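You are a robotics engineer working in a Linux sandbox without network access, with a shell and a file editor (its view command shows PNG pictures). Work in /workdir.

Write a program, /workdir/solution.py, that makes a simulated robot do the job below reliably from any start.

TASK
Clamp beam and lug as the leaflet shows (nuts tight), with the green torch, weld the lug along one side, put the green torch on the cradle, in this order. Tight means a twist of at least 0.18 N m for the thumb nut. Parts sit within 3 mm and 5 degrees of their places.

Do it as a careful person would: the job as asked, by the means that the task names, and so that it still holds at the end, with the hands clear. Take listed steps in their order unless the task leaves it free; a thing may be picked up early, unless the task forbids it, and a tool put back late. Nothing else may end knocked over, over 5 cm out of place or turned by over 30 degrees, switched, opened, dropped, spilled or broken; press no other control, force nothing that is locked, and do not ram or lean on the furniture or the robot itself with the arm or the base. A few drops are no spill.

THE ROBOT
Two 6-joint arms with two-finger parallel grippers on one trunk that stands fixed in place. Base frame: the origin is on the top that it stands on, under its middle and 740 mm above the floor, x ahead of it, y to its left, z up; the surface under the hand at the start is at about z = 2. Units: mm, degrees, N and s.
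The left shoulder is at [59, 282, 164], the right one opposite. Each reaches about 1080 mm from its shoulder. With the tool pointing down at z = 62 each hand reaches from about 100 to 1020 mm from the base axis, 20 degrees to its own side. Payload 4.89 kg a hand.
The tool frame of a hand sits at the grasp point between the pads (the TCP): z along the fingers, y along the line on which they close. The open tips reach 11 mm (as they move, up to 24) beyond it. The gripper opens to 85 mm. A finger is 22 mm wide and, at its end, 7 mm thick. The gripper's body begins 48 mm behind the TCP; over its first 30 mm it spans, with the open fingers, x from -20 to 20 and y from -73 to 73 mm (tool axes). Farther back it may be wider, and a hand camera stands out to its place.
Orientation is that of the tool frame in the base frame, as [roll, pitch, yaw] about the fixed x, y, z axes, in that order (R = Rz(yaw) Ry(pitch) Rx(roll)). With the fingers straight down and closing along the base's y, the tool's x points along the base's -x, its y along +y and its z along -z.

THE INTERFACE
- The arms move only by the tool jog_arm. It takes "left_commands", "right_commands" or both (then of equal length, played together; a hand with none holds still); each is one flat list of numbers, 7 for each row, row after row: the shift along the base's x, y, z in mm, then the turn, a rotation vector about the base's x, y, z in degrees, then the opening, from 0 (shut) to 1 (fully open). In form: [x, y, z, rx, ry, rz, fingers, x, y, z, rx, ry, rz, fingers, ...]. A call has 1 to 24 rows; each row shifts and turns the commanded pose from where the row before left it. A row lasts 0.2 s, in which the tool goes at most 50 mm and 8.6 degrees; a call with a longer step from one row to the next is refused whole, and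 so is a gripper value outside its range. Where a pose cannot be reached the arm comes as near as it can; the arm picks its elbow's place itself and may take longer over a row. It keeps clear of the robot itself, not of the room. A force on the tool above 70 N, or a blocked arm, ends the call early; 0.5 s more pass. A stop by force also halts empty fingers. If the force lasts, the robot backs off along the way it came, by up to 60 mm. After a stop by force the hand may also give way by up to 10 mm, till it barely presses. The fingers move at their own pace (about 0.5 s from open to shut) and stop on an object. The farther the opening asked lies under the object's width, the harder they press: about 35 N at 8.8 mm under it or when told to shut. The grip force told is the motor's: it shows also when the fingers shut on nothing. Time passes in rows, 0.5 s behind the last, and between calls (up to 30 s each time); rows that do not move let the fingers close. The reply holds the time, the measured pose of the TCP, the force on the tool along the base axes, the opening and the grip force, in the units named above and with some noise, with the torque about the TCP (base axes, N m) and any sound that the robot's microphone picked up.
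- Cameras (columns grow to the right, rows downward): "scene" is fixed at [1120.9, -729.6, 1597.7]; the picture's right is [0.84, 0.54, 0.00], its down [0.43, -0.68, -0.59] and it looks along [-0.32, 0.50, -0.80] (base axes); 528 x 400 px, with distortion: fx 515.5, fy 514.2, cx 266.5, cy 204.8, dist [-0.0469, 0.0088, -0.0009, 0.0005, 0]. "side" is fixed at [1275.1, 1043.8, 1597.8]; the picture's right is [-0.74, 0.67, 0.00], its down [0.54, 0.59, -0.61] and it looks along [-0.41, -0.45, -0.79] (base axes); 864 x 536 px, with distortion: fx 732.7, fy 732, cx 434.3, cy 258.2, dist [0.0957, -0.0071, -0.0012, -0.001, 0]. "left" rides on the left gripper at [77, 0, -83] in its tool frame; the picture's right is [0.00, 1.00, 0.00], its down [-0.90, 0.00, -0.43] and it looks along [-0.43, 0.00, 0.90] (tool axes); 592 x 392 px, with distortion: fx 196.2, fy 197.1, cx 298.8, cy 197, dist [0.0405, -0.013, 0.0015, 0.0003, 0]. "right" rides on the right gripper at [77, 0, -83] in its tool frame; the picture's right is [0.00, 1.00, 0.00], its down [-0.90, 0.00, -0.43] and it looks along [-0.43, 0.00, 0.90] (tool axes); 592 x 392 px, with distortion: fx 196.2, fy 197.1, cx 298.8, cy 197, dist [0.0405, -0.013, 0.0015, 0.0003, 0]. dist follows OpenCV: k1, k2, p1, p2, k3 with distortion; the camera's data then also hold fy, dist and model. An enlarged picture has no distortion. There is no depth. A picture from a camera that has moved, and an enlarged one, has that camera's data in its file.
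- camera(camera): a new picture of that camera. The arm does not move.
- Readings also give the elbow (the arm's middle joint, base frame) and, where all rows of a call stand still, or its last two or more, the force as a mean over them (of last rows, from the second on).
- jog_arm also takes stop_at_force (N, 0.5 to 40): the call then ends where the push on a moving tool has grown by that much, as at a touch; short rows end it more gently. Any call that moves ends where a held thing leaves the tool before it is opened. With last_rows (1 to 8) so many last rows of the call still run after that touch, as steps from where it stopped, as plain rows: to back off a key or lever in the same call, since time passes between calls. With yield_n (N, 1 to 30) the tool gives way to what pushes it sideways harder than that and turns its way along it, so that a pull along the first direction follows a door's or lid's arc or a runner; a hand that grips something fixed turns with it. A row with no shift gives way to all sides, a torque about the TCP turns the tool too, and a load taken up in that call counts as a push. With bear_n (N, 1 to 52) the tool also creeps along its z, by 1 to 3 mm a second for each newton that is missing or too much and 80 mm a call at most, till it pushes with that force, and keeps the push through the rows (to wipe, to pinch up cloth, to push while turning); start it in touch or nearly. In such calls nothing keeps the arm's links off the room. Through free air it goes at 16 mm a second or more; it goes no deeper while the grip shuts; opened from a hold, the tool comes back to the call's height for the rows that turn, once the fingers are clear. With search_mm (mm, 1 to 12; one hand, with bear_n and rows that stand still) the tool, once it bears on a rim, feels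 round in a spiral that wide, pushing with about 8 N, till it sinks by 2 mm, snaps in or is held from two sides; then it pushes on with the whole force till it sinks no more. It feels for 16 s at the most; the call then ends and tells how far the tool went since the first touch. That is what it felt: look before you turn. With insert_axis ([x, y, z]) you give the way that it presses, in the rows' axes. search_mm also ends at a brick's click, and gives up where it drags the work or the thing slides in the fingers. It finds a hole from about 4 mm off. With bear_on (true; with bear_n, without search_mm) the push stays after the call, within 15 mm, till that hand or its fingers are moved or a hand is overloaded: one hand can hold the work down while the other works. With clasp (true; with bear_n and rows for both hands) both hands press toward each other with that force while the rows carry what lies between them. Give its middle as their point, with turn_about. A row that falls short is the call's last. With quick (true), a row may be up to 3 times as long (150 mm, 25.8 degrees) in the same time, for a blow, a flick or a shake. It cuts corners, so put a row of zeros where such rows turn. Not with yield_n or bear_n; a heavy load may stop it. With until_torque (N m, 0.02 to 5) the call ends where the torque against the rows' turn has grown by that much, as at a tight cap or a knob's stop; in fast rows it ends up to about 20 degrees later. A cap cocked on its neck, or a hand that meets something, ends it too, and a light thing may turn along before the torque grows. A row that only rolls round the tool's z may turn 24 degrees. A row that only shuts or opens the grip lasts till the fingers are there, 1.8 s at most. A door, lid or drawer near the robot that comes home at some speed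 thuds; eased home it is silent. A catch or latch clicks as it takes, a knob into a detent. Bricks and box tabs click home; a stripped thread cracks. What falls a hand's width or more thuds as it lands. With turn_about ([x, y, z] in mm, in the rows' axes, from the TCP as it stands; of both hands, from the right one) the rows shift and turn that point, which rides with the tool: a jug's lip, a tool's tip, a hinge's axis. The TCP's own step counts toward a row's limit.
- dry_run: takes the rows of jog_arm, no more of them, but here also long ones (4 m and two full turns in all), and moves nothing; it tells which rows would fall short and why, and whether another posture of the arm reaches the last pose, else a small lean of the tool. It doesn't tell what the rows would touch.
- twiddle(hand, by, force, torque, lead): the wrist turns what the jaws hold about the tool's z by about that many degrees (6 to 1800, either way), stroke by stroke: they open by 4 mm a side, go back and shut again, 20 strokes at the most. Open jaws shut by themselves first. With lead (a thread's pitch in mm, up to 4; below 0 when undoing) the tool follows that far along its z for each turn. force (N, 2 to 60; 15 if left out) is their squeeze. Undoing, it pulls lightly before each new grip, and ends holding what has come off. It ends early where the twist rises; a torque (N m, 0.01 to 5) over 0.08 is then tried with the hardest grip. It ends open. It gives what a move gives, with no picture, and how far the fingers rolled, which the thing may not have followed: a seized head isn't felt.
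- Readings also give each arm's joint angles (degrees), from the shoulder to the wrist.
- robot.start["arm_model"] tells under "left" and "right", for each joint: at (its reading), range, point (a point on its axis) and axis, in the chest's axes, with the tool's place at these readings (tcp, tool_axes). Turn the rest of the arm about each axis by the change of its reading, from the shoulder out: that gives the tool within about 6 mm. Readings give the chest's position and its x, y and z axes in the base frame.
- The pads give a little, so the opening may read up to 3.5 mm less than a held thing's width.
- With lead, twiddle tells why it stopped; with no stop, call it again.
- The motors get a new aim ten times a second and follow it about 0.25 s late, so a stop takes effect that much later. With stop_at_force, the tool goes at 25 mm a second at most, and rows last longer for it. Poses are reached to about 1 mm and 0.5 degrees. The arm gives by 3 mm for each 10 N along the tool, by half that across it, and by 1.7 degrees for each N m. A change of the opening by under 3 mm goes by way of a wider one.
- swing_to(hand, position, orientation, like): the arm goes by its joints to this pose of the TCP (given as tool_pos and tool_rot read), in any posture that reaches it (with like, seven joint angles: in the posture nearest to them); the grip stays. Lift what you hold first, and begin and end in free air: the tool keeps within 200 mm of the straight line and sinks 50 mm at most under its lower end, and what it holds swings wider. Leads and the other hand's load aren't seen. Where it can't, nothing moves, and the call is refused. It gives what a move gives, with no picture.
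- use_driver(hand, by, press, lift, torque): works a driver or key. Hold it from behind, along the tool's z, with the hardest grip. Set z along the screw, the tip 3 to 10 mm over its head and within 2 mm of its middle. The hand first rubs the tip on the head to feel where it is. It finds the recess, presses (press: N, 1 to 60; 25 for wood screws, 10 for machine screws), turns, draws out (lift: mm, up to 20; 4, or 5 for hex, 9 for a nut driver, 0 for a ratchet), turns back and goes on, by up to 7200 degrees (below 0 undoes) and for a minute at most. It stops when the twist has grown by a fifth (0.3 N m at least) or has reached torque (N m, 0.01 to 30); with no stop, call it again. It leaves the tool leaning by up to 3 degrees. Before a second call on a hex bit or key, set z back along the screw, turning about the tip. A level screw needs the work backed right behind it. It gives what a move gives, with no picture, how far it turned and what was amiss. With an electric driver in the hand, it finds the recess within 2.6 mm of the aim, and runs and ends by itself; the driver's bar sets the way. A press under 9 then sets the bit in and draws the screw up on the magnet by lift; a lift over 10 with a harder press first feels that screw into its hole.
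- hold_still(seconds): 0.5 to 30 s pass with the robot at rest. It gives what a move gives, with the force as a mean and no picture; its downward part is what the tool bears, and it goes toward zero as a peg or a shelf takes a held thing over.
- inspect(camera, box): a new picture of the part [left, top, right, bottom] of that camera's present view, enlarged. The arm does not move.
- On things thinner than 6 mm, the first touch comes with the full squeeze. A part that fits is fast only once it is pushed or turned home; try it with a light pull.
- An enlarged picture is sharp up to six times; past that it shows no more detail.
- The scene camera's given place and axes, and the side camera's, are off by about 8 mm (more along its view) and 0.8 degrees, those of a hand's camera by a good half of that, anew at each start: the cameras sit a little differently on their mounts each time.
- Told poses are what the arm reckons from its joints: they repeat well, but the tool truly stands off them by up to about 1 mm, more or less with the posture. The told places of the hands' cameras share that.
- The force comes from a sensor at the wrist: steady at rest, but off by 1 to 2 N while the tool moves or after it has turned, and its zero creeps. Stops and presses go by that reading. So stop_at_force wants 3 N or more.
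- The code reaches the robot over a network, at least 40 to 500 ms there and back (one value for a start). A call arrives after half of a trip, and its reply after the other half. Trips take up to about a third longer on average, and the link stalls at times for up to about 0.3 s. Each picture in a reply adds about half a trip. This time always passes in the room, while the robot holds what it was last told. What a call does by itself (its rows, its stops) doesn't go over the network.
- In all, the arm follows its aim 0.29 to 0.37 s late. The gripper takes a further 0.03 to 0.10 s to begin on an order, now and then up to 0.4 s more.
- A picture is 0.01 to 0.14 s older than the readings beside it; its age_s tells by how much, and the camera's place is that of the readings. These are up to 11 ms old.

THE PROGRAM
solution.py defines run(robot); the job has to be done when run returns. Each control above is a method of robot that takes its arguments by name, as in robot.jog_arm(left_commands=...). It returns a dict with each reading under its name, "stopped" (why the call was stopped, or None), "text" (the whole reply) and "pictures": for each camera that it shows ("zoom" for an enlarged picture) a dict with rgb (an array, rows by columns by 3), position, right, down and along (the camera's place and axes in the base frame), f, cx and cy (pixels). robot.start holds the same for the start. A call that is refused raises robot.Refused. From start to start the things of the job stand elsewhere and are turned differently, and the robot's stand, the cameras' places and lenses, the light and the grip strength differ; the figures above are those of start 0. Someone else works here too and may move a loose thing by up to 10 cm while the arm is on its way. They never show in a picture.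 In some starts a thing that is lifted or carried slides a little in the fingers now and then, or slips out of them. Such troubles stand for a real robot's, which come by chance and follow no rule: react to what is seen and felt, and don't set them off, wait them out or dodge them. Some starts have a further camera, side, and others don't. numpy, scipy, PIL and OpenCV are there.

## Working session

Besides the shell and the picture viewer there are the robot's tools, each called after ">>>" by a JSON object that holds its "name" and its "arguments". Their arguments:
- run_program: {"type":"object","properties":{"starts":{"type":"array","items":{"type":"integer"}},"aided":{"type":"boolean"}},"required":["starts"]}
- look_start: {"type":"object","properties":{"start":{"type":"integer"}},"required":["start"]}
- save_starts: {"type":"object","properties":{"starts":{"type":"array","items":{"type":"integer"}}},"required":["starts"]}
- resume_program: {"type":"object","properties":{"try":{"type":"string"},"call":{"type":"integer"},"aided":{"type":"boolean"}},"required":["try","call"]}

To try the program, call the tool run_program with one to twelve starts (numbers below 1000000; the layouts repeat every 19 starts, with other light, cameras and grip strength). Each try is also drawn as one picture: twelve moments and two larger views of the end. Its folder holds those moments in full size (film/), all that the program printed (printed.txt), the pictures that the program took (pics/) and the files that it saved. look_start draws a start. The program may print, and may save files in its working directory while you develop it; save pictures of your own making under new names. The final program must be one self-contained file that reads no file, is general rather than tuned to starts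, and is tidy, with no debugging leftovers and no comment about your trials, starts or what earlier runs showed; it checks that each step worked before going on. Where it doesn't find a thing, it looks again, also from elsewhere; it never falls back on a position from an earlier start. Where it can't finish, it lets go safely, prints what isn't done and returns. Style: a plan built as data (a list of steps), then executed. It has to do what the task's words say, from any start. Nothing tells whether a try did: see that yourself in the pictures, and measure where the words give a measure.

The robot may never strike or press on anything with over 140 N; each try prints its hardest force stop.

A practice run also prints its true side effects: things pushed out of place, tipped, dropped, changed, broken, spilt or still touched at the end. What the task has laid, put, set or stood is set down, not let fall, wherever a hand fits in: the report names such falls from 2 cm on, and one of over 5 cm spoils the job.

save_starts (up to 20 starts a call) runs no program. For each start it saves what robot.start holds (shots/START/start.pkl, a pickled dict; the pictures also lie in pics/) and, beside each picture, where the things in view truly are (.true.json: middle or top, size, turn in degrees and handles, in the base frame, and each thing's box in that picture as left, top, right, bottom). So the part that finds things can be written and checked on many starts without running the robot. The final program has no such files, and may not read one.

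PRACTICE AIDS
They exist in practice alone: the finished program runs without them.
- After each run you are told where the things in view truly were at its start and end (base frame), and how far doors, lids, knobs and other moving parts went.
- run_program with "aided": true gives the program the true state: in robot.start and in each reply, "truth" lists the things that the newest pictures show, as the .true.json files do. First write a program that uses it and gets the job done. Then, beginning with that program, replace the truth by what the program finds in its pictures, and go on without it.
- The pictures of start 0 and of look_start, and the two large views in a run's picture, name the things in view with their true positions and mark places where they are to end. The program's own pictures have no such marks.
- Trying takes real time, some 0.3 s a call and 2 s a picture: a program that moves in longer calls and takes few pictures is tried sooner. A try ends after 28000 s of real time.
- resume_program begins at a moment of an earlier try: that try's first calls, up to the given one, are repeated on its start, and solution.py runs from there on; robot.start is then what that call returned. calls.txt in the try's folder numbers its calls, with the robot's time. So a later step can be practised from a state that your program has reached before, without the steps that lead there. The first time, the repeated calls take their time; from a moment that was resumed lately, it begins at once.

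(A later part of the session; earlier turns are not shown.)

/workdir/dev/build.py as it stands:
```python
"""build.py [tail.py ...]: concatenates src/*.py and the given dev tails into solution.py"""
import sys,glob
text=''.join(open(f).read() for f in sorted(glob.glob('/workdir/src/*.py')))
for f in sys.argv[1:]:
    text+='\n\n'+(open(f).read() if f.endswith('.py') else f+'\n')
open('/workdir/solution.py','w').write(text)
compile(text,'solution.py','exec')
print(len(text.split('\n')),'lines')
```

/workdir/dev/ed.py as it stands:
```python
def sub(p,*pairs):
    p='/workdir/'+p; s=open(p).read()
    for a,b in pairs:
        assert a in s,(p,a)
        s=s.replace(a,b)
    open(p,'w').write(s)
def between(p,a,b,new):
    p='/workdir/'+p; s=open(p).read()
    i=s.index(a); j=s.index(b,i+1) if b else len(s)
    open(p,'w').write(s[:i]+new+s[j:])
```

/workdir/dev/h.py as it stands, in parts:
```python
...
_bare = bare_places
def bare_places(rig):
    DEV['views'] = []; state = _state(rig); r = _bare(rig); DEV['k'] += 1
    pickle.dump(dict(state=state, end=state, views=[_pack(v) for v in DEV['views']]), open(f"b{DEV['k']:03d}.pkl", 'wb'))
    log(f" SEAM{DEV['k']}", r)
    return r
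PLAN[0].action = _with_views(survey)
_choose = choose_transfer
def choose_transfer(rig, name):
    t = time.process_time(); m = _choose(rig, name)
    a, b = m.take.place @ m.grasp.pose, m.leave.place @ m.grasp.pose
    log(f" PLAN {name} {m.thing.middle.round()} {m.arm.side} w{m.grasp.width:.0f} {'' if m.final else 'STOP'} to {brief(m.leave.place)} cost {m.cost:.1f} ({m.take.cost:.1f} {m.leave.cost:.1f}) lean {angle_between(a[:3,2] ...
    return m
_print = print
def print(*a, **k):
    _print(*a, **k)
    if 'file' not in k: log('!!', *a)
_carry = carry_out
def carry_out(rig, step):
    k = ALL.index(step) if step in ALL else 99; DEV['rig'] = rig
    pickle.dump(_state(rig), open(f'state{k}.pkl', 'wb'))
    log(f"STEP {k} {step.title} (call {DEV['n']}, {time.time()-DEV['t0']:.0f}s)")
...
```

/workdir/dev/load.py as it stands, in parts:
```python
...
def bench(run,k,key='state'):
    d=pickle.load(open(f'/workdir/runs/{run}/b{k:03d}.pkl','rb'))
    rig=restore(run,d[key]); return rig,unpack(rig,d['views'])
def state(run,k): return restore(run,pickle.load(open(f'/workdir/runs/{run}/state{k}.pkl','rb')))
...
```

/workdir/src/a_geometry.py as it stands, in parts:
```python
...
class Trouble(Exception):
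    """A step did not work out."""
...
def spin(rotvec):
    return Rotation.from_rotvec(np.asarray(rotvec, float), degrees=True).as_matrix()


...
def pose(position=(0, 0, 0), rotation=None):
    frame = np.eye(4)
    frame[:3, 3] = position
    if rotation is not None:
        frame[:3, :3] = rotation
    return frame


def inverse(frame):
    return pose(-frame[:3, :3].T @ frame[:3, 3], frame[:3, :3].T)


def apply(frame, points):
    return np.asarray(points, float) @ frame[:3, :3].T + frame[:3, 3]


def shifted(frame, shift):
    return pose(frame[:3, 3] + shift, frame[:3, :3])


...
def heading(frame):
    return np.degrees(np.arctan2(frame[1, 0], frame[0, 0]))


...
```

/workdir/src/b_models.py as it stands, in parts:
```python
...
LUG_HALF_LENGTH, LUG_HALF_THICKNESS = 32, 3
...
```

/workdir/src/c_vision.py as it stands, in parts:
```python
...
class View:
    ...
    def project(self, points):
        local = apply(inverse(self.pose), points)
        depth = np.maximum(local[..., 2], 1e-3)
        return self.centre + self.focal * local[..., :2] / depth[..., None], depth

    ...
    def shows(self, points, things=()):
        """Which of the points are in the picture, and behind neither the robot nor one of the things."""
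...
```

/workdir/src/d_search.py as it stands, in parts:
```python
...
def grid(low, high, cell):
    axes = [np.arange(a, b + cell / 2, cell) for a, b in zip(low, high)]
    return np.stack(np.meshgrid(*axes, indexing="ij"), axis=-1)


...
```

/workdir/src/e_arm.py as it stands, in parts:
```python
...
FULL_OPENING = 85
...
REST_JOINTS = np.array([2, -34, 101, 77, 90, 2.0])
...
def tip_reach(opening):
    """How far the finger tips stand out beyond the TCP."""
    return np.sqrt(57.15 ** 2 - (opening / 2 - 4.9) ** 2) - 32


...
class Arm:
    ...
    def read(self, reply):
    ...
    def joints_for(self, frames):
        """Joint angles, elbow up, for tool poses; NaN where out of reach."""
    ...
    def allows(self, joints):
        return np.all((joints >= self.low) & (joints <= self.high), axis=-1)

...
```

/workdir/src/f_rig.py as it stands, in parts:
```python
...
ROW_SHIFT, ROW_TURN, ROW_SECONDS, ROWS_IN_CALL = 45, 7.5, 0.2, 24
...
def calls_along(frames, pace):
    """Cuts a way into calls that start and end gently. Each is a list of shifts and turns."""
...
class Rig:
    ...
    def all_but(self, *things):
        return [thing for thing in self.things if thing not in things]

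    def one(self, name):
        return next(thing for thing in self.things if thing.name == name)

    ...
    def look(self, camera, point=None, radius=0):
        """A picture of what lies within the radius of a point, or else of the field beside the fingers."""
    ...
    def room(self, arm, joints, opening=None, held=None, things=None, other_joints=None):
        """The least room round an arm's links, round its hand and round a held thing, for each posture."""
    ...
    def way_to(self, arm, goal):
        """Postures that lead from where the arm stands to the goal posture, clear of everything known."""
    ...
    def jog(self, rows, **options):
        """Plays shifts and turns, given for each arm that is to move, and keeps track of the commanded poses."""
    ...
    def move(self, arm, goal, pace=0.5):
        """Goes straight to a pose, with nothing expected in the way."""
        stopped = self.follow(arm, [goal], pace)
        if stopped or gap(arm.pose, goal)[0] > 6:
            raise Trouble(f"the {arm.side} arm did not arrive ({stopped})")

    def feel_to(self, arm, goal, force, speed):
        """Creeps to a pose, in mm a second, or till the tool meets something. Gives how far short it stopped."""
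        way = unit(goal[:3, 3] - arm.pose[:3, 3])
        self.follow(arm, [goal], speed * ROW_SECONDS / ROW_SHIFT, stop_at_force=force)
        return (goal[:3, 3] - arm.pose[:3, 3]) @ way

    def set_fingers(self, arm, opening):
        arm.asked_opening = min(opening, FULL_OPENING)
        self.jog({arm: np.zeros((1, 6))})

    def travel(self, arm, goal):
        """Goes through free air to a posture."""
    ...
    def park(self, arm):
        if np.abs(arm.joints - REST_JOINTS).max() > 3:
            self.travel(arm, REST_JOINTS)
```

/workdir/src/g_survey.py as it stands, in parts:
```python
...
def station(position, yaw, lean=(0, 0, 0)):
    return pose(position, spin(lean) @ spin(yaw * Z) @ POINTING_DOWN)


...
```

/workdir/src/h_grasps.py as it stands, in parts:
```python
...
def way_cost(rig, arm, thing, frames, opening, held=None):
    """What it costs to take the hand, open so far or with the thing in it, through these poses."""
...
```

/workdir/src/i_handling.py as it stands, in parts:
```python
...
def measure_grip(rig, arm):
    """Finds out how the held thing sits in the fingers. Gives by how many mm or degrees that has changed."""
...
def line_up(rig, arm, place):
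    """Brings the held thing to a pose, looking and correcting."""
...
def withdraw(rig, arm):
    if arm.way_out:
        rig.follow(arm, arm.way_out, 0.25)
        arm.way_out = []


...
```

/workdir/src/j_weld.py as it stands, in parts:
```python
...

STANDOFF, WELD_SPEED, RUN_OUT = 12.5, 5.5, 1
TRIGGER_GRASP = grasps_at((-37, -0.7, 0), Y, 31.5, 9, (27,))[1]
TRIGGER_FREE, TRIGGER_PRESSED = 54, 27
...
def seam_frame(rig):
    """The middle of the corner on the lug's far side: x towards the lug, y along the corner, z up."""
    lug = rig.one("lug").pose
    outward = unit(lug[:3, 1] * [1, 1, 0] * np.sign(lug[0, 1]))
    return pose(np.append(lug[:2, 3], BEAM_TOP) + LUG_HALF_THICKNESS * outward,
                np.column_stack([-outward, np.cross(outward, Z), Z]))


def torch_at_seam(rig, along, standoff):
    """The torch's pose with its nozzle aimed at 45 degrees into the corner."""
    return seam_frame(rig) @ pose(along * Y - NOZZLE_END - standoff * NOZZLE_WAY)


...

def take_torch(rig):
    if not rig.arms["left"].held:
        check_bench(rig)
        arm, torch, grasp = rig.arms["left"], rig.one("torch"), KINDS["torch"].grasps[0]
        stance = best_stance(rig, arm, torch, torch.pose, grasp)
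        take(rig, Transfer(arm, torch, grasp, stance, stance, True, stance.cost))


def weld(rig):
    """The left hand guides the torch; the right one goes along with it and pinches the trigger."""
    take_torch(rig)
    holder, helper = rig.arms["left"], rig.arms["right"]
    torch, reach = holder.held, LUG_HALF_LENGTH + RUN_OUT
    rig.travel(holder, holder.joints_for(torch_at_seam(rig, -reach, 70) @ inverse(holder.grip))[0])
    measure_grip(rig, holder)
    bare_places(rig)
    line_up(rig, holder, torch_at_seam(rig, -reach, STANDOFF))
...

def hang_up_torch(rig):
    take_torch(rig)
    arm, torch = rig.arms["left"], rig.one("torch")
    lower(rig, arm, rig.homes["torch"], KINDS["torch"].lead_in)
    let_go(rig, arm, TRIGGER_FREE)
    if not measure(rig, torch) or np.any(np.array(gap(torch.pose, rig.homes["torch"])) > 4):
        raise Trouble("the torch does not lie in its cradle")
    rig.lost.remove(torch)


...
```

View /workdir/dev/t.png

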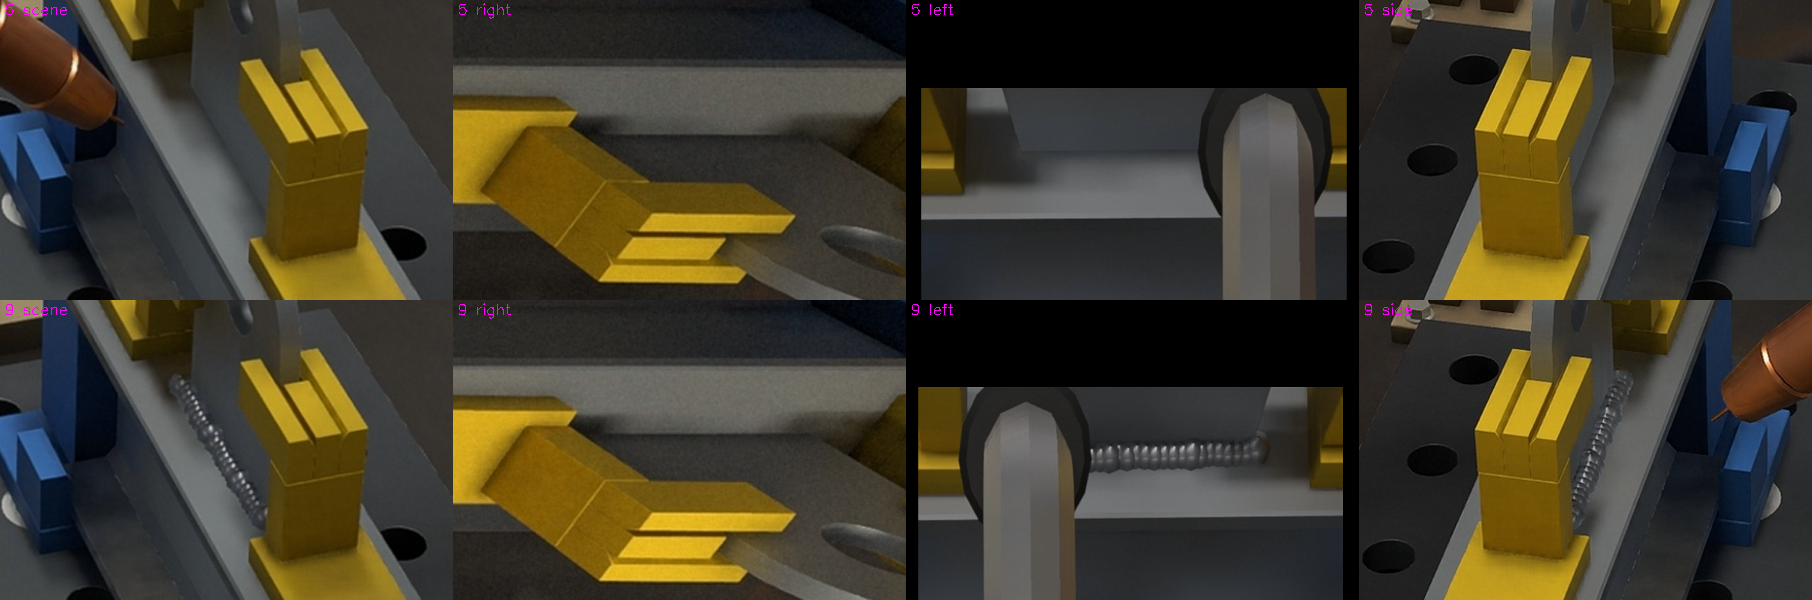

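View /workdir/runs/012_start6/film.png

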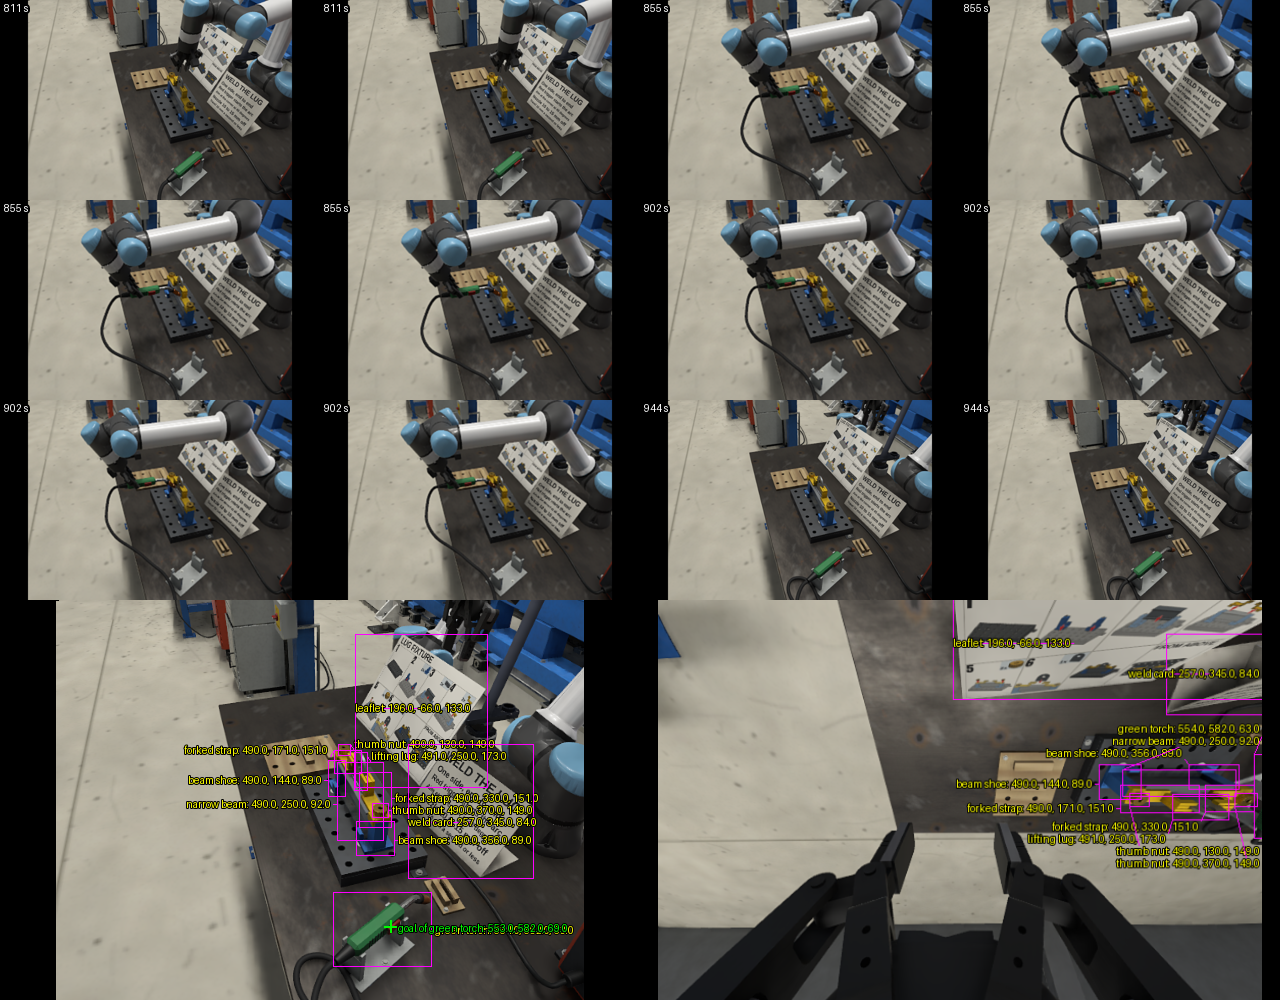

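```bash
cd /workdir && cat > /tmp/a.py <<'E'
exec(open('/workdir/dev/load.py').read())
rig=state('012_start6',12)
sign=rig.one('card'); home=rig.homes['card']
print(home[:3,3],heading(home),sign.pose[:3,3])
for lean in (0,15,25,35,45):
  for yaw in (0,180):
    for h in (8,):
      R=spin(lean*Y)@spin(yaw*Z)@np.diag([1.0,-1,-1])
      tip=np.array([sign.solid.highs[:,0].max()+7,0,h+11*np.sin(np.radians(lean))])
      touch=pose(tip-tip_reach(85)*R[:,2],R)
      start = sign.pose @ pose(10 * X) @ touch
      end = home @ pose(12 * X) @ touch
      frames = [shifted(start, 110 * Z), start, sign.pose @ touch, home @ touch, end, shifted(end, 110 * Z)]
      arm=rig.arms['left']
      j=arm.joints_for(frames)
      print(lean,yaw,arm.allows(j),j[3].round(),rig.room(arm,j,85,None,rig.all_but(sign),REST_JOINTS)[:2].round().tolist())
print(rig.robot.start['arm_model']['left']['range'])
E
python /tmp/a.py
```

```text
[189.   330.58   0.  ] -0.19610528573143962 [256.15 345.1    0.  ]
0 0 [False False False False False False] [-14. -31. 164. 133.  90. 166.] [[40.0, 40.0, 40.0, 40.0, 40.0, 40.0], [40.0, 8.0, 8.0, 8.0, 8.0, 40.0]]
0 180 [ True False False False False False] [-14. -31. 164. 133.  90. -14.] [[40.0, 40.0, 40.0, 21.0, 33.0, 39.0], [40.0, 8.0, 8.0, 8.0, 8.0, 40.0]]
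15 0 [False False False False False  True] [-10. -16. 154. 123.  93. 170.] [[40.0, 40.0, 40.0, 40.0, 40.0, 40.0], [31.0, 6.0, 8.0, 8.0, 8.0, 40.0]]
15 180 [ True  True  True False False  True] [-10. -16. 154. 123.  93. -10.] [[40.0, 40.0, 40.0, 40.0, 40.0, 40.0], [40.0, 8.0, 8.0, 8.0, 8.0, 40.0]]
25 0 [False False False False False False] [ -9.  -8. 148. 116.  94. 172.] [[40.0, 34.0, 40.0, 40.0, 40.0, 40.0], [9.0, -5.0, -2.0, 8.0, 5.0, 40.0]]
25 180 [ True  True  True  True  True  True] [ -9.  -8. 148. 116.  94.  -8.] [[40.0, 34.0, 40.0, 40.0, 40.0, 40.0], [40.0, 8.0, 8.0, 8.0, 8.0, 40.0]]
35 0 [False False False False False False] [ -8.   0. 142. 108.  94. 174.] [[40.0, 1.0, 5.0, 40.0, 38.0, 40.0], [-10.0, -26.0, -20.0, -14.0, -16.0, 40.0]]
35 180 [ True  True  True  True  True  True] [ -8.   0. 142. 108.  94.  -6.] [[40.0, 1.0, 5.0, 40.0, 38.0, 40.0], [40.0, 0.0, 8.0, 8.0, 8.0, 40.0]]
45 0 [False False False False False False] [ -7.   8. 136. 100.  95. 175.] [[40.0, -25.0, -25.0, 3.0, -5.0, 40.0], [-21.0, -37.0, -37.0, -26.0, -37.0, 39.0]]
45 180 [ True  True  True  True  True  True] [ -7.   8. 136. 100.  95.  -5.] [[40.0, -25.0, -25.0, 3.0, -5.0, 40.0], [40.0, -29.0, -20.0, 8.0, 8.0, 40.0]]
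[[-170.0, 170.0], [-95.0, 112.0], [0.0, 0.0], [2.0, 164.0], [-66.0, 273.0], [-170.0, 170.0], [-175.0, 175.0]]
```

```bash
cd /workdir && cat > /tmp/e.py <<'E'
exec(open('/workdir/dev/ed.py').read())
between('src/j_weld.py','def push_back','def restore_signs','''def pushing_way(sign, home, height, lean):
    """Tool poses that set the open finger tips on a sign's face, slide it nearly home, and leave it."""
    face = sign.solid.points[sign.solid.points[:, 2] > height - 4, 0].max()
    touch = station((face, 0, height), 0, lean * Y) @ pose([-11, 0, -tip_reach(FULL_OPENING)])
    return [sign.pose @ pose([12, 0, 100]) @ touch, sign.pose @ pose(12 * X) @ touch, sign.pose @ touch,
            home @ pose(10 * X) @ touch, home @ pose(25 * X) @ touch, home @ pose([25, 0, 100]) @ touch]


def push_back(rig, sign):
    ways = [(arm, pushing_way(sign, rig.homes[sign.name], height, lean))
            for arm in rig.arms.values() for height, lean in ((20, 24), (22, 30), (40, 32), (60, 36), (60, 42))]
    costs = [way_cost(rig, arm, sign, frames, FULL_OPENING) for arm, frames in ways]
    if min(costs) == np.inf:
        raise Trouble(f"no hand can reach the {sign.name}")
    arm, frames = ways[np.argmin(costs)]
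    rig.set_fingers(arm, FULL_OPENING)
    rig.travel(arm, arm.joints_for(frames[0])[0])
    arm.way_out = frames[:1]
    if rig.feel_to(arm, frames[1], 8, 24) < 3:
        for frame in frames[2:4]:
            rig.feel_to(arm, frame, 10, 18)
        arm.way_out = [arm.pose @ inverse(frames[3]) @ frame for frame in frames[4:]]
    withdraw(rig, arm)


''')
E
python /tmp/e.py; cat > /tmp/a.py <<'E'
exec(open('/workdir/dev/load.py').read())
rig=state('012_start6',12)
sign=rig.one('card'); home=rig.homes['card']
arm=rig.arms['left']
for extra in (0,25,50):
  sign.pose=shifted(sign.pose,(25 if extra else 0)*X)
  for h,l in ((20, 24), (22, 30), (40, 32), (60, 36), (60, 42)):
    fr=pushing_way(sign,home,h,l); j=arm.joints_for(fr)
    print(extra,h,l,way_cost(rig,arm,sign,fr,85),j[:,2].round(),rig.room(arm,j[:3],85,None,[sign],REST_JOINTS)[1].round())
rig=None
for k in (5,9):
    rig,views=bench('012_start6',k); seam=seam_frame(rig)
    for v in views:
        out=[]
        for a in np.arange(-30,31,5):
            pts=apply(seam,np.array([[(-2.2+c,a+y,2.2+c) for y in np.arange(-2.5,2.6,0.25)] for c in (-1.5,-0.75,0,0.75,1.5)]))
            if not v.shows(pts.reshape(-1,3),rig.things).all(): out.append('  - '); continue
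            t=cv2.remap(v.tone,v.project(pts)[0].astype(np.float32),None,cv2.INTER_LINEAR).mean(2)
            r=t-ndimage.gaussian_filter1d(t,4,axis=1,mode='nearest')
            out.append('%4.1f'%np.sqrt((r**2).mean()))
        print(k,v.camera.ljust(6),'%.2f'%v.grain,*out)
E
python /tmp/a.py
```

```text
0 20 24 inf [132. 140. 142. 148. 146. 136.] [40. 11.  1.]
0 22 30 0.00010535112911077599 [128. 136. 138. 144. 142. 134.] [40. 11.  2.]
0 40 32 0.00010402829202915092 [127. 136. 137. 144. 142. 132.] [40. 10. -1.]
0 60 36 9.175070735077598e-05 [124. 133. 135. 141. 139. 129.] [40. 12.  1.]
0 60 42 6.970357189463528e-05 [122. 130. 132. 138. 136. 127.] [40. 12.  1.]
25 20 24 inf [128. 136. 138. 148. 146. 136.] [40. 11.  1.]
25 22 30 inf [125. 133. 134. 144. 142. 134.] [40. 11.  2.]
25 40 32 5.862049008247507e-05 [124. 132. 134. 144. 142. 132.] [40. 10. -1.]
25 60 36 5.1809790764999195e-05 [121. 130. 131. 141. 139. 129.] [40. 12.  1.]
25 60 42 inf [119. 127. 128. 138. 136. 127.] [40. 12.  1.]
50 20 24 inf [125. 133. 135. 148. 146. 136.] [40. 11.  1.]
50 22 30 inf [122. 129. 131. 144. 142. 134.] [40. 11.  2.]
50 40 32 inf [121. 128. 130. 144. 142. 132.] [40. 10. -1.]
50 60 36 inf [118. 126. 128. 141. 139. 129.] [40. 12.  1.]
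50 60 42 inf [115. 123. 125. 138. 136. 127.] [40. 12.  1.]
5 scene  0.74   -   0.3  0.2  0.2  0.2  0.2  0.3  0.2  0.2  0.2  0.3  0.5  0.6
5 right  1.23   -    -    -    -    -    -    -    -    -    -    -    -    - 
5 left   0.44   -    -    -    -   0.4  0.4  0.3  0.3  0.3  0.3  0.4  0.5  1.4
5 side   0.74  0.9  0.4  0.3  0.3  0.3  0.3  0.4  0.3  0.3  0.4   -    -    - 
9 scene  0.74   -   4.1  5.4  6.4  5.4  5.8  4.9  5.5  4.9  5.5  4.2  4.9  3.6
9 right  1.19   -    -    -    -    -    -    -    -    -    -    -    -    - 
9 left   0.46  5.8  7.3  8.8 10.8 11.5 11.4 10.5  8.6   -    -    -    -    - 
9 side   0.76  3.0  4.8  4.6  4.8  6.5  7.0  7.3  5.4  6.6  8.3   -    -    - 
```

```bash
cd /workdir && cat > /tmp/e.py <<'E'
exec(open('/workdir/dev/ed.py').read())
between('src/j_weld.py','def bare_places','def take_torch','''def bare_places(rig):
    """The places along the corner that show no bead. A bead is rippled, where the bare corner is smooth."""
    seam = seam_frame(rig)
    places = np.arange(-30, 31, 5)
    patch = grid((-1.5, -2.5), (1.5, 2.5), 0.25) @ [X + Z, Y] + 2.2 * (Z - X)
    ripples = np.full(len(places), -np.inf)
    for camera in rig.finders:
        view = rig.look(camera, seam[:3, 3], 40)
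        for k, place in enumerate(places):
            points = apply(seam, patch + place * Y)
            if view.shows(points.reshape(-1, 3), rig.things).all():
                tone = cv2.remap(view.tone, np.float32(view.project(points)[0]), None, cv2.INTER_LINEAR).mean(2)
                ripples[k] = max(ripples[k], np.std(tone - ndimage.gaussian_filter1d(tone, 4, axis=1)) - view.grain)
    seen = np.isfinite(ripples)
    if seen.mean() < 0.5:
        raise Trouble("the corner to be welded cannot be seen")
    return places[np.interp(places, places[seen], ripples[seen]) < BEAD_RIPPLE]


''')
between('src/j_weld.py','def weld(rig)','def hang_up_torch','''def lay_bead(rig, begin, end):
    """The left hand guides the torch; the right one goes along with it and pinches the trigger."""
    holder, helper = rig.arms["left"], rig.arms["right"]
    torch = holder.held
    line_up(rig, holder, torch_at_seam(rig, begin, STANDOFF))
    rig.set_fingers(helper, TRIGGER_FREE)
    rig.travel(helper, helper.joints_for(shifted(torch.pose @ TRIGGER_GRASP.pose, 50 * Z))[0])
    line_up(rig, holder, torch_at_seam(rig, begin, STANDOFF))

    count = int(np.ceil((end - begin) / (WELD_SPEED * ROW_SECONDS)))
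    rows = np.zeros((4 + count, 6))
    rows[4:, :3] = seam_frame(rig)[:3, 1] * (end - begin) / count
    try:
        if rig.feel_to(helper, torch.pose @ TRIGGER_GRASP.pose, 6, 15) > 2.5:
            raise Trouble("the fingers met something on their way to the trigger")
        helper.asked_opening = TRIGGER_PRESSED
        for part in np.array_split(rows, int(np.ceil(len(rows) / ROWS_IN_CALL))):
            stopped = rig.jog({holder: part, helper: part})["stopped"]
            if stopped or abs(helper.opening - TRIGGER_GRASP.width) > 1.8:
                raise Trouble(f"the weld was cut short ({stopped})")
    finally:
        rig.set_fingers(helper, TRIGGER_FREE)
        helper.way_out = [shifted(helper.pose, 50 * Z)]
    withdraw(rig, helper)
    rig.park(helper)
    rig.move(holder, torch_at_seam(rig, end, STAND_BACK) @ inverse(holder.grip), 0.2)


def weld(rig):
    """Welds what is bare of the corner, till the bead is seen to run from end to end."""
    take_torch(rig)
    arm = rig.arms["left"]
    for _ in range(3):
        rig.travel(arm, arm.joints_for(torch_at_seam(rig, SEAM_END, STAND_BACK) @ inverse(arm.grip))[0])
        measure_grip(rig, arm)
        bare = bare_places(rig)
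        if not len(bare):
            return
        begin, end = max(bare[0] - 8, -SEAM_END), min(bare[-1] + 8, SEAM_END)
        rig.move(arm, torch_at_seam(rig, begin, STAND_BACK) @ inverse(arm.grip), 0.2)
        lay_bead(rig, begin, end)
    raise Trouble("the bead does not run from end to end")


''')
sub('src/j_weld.py',("STANDOFF, WELD_SPEED, RUN_OUT = 12.5, 5.5, 1\n","STANDOFF, STAND_BACK, WELD_SPEED = 12.5, 70, 5.5\nSEAM_END, BEAD_RIPPLE = LUG_HALF_LENGTH + 1, 0.9\n"),
("((20, 24), (22, 30), (40, 32), (60, 36), (60, 42))","((22, 30), (40, 32), (60, 36), (65, 30))"))
E
python /tmp/e.py; cat > /tmp/a.py <<'E'
exec(open('/workdir/dev/load.py').read())
for k in (5,9):
    rig,views=bench('012_start6',k)
    it=iter(views); rig.look=lambda *a: next(it)
    print(bare_places(rig))
arm=rig.arms['left']; print(calls_along([arm.pose,arm.pose],1)); print(len(rig.way_to(arm,arm.joints)))
E
python /tmp/a.py; python dev/build.py dev/h.py "ATTEMPTS=3"
```

```text
[-30 -25 -20 -15 -10  -5   0   5  10  15  20  25]
[]
[[[np.float64(0.0), np.float64(0.0), np.float64(0.0), np.float64(0.0), np.float64(0.0), np.float64(0.0)], [np.float64(0.0), np.float64(0.0), np.float64(0.0), np.float64(0.0), np.float64(0.0), np.float64(0.0)], [np.float64(0.0), np.float64(0.0), np.float64(0.0), np.float64(0.0), np.float64(0.0), np.float64(0.0)]]]
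2
1777 lines
```

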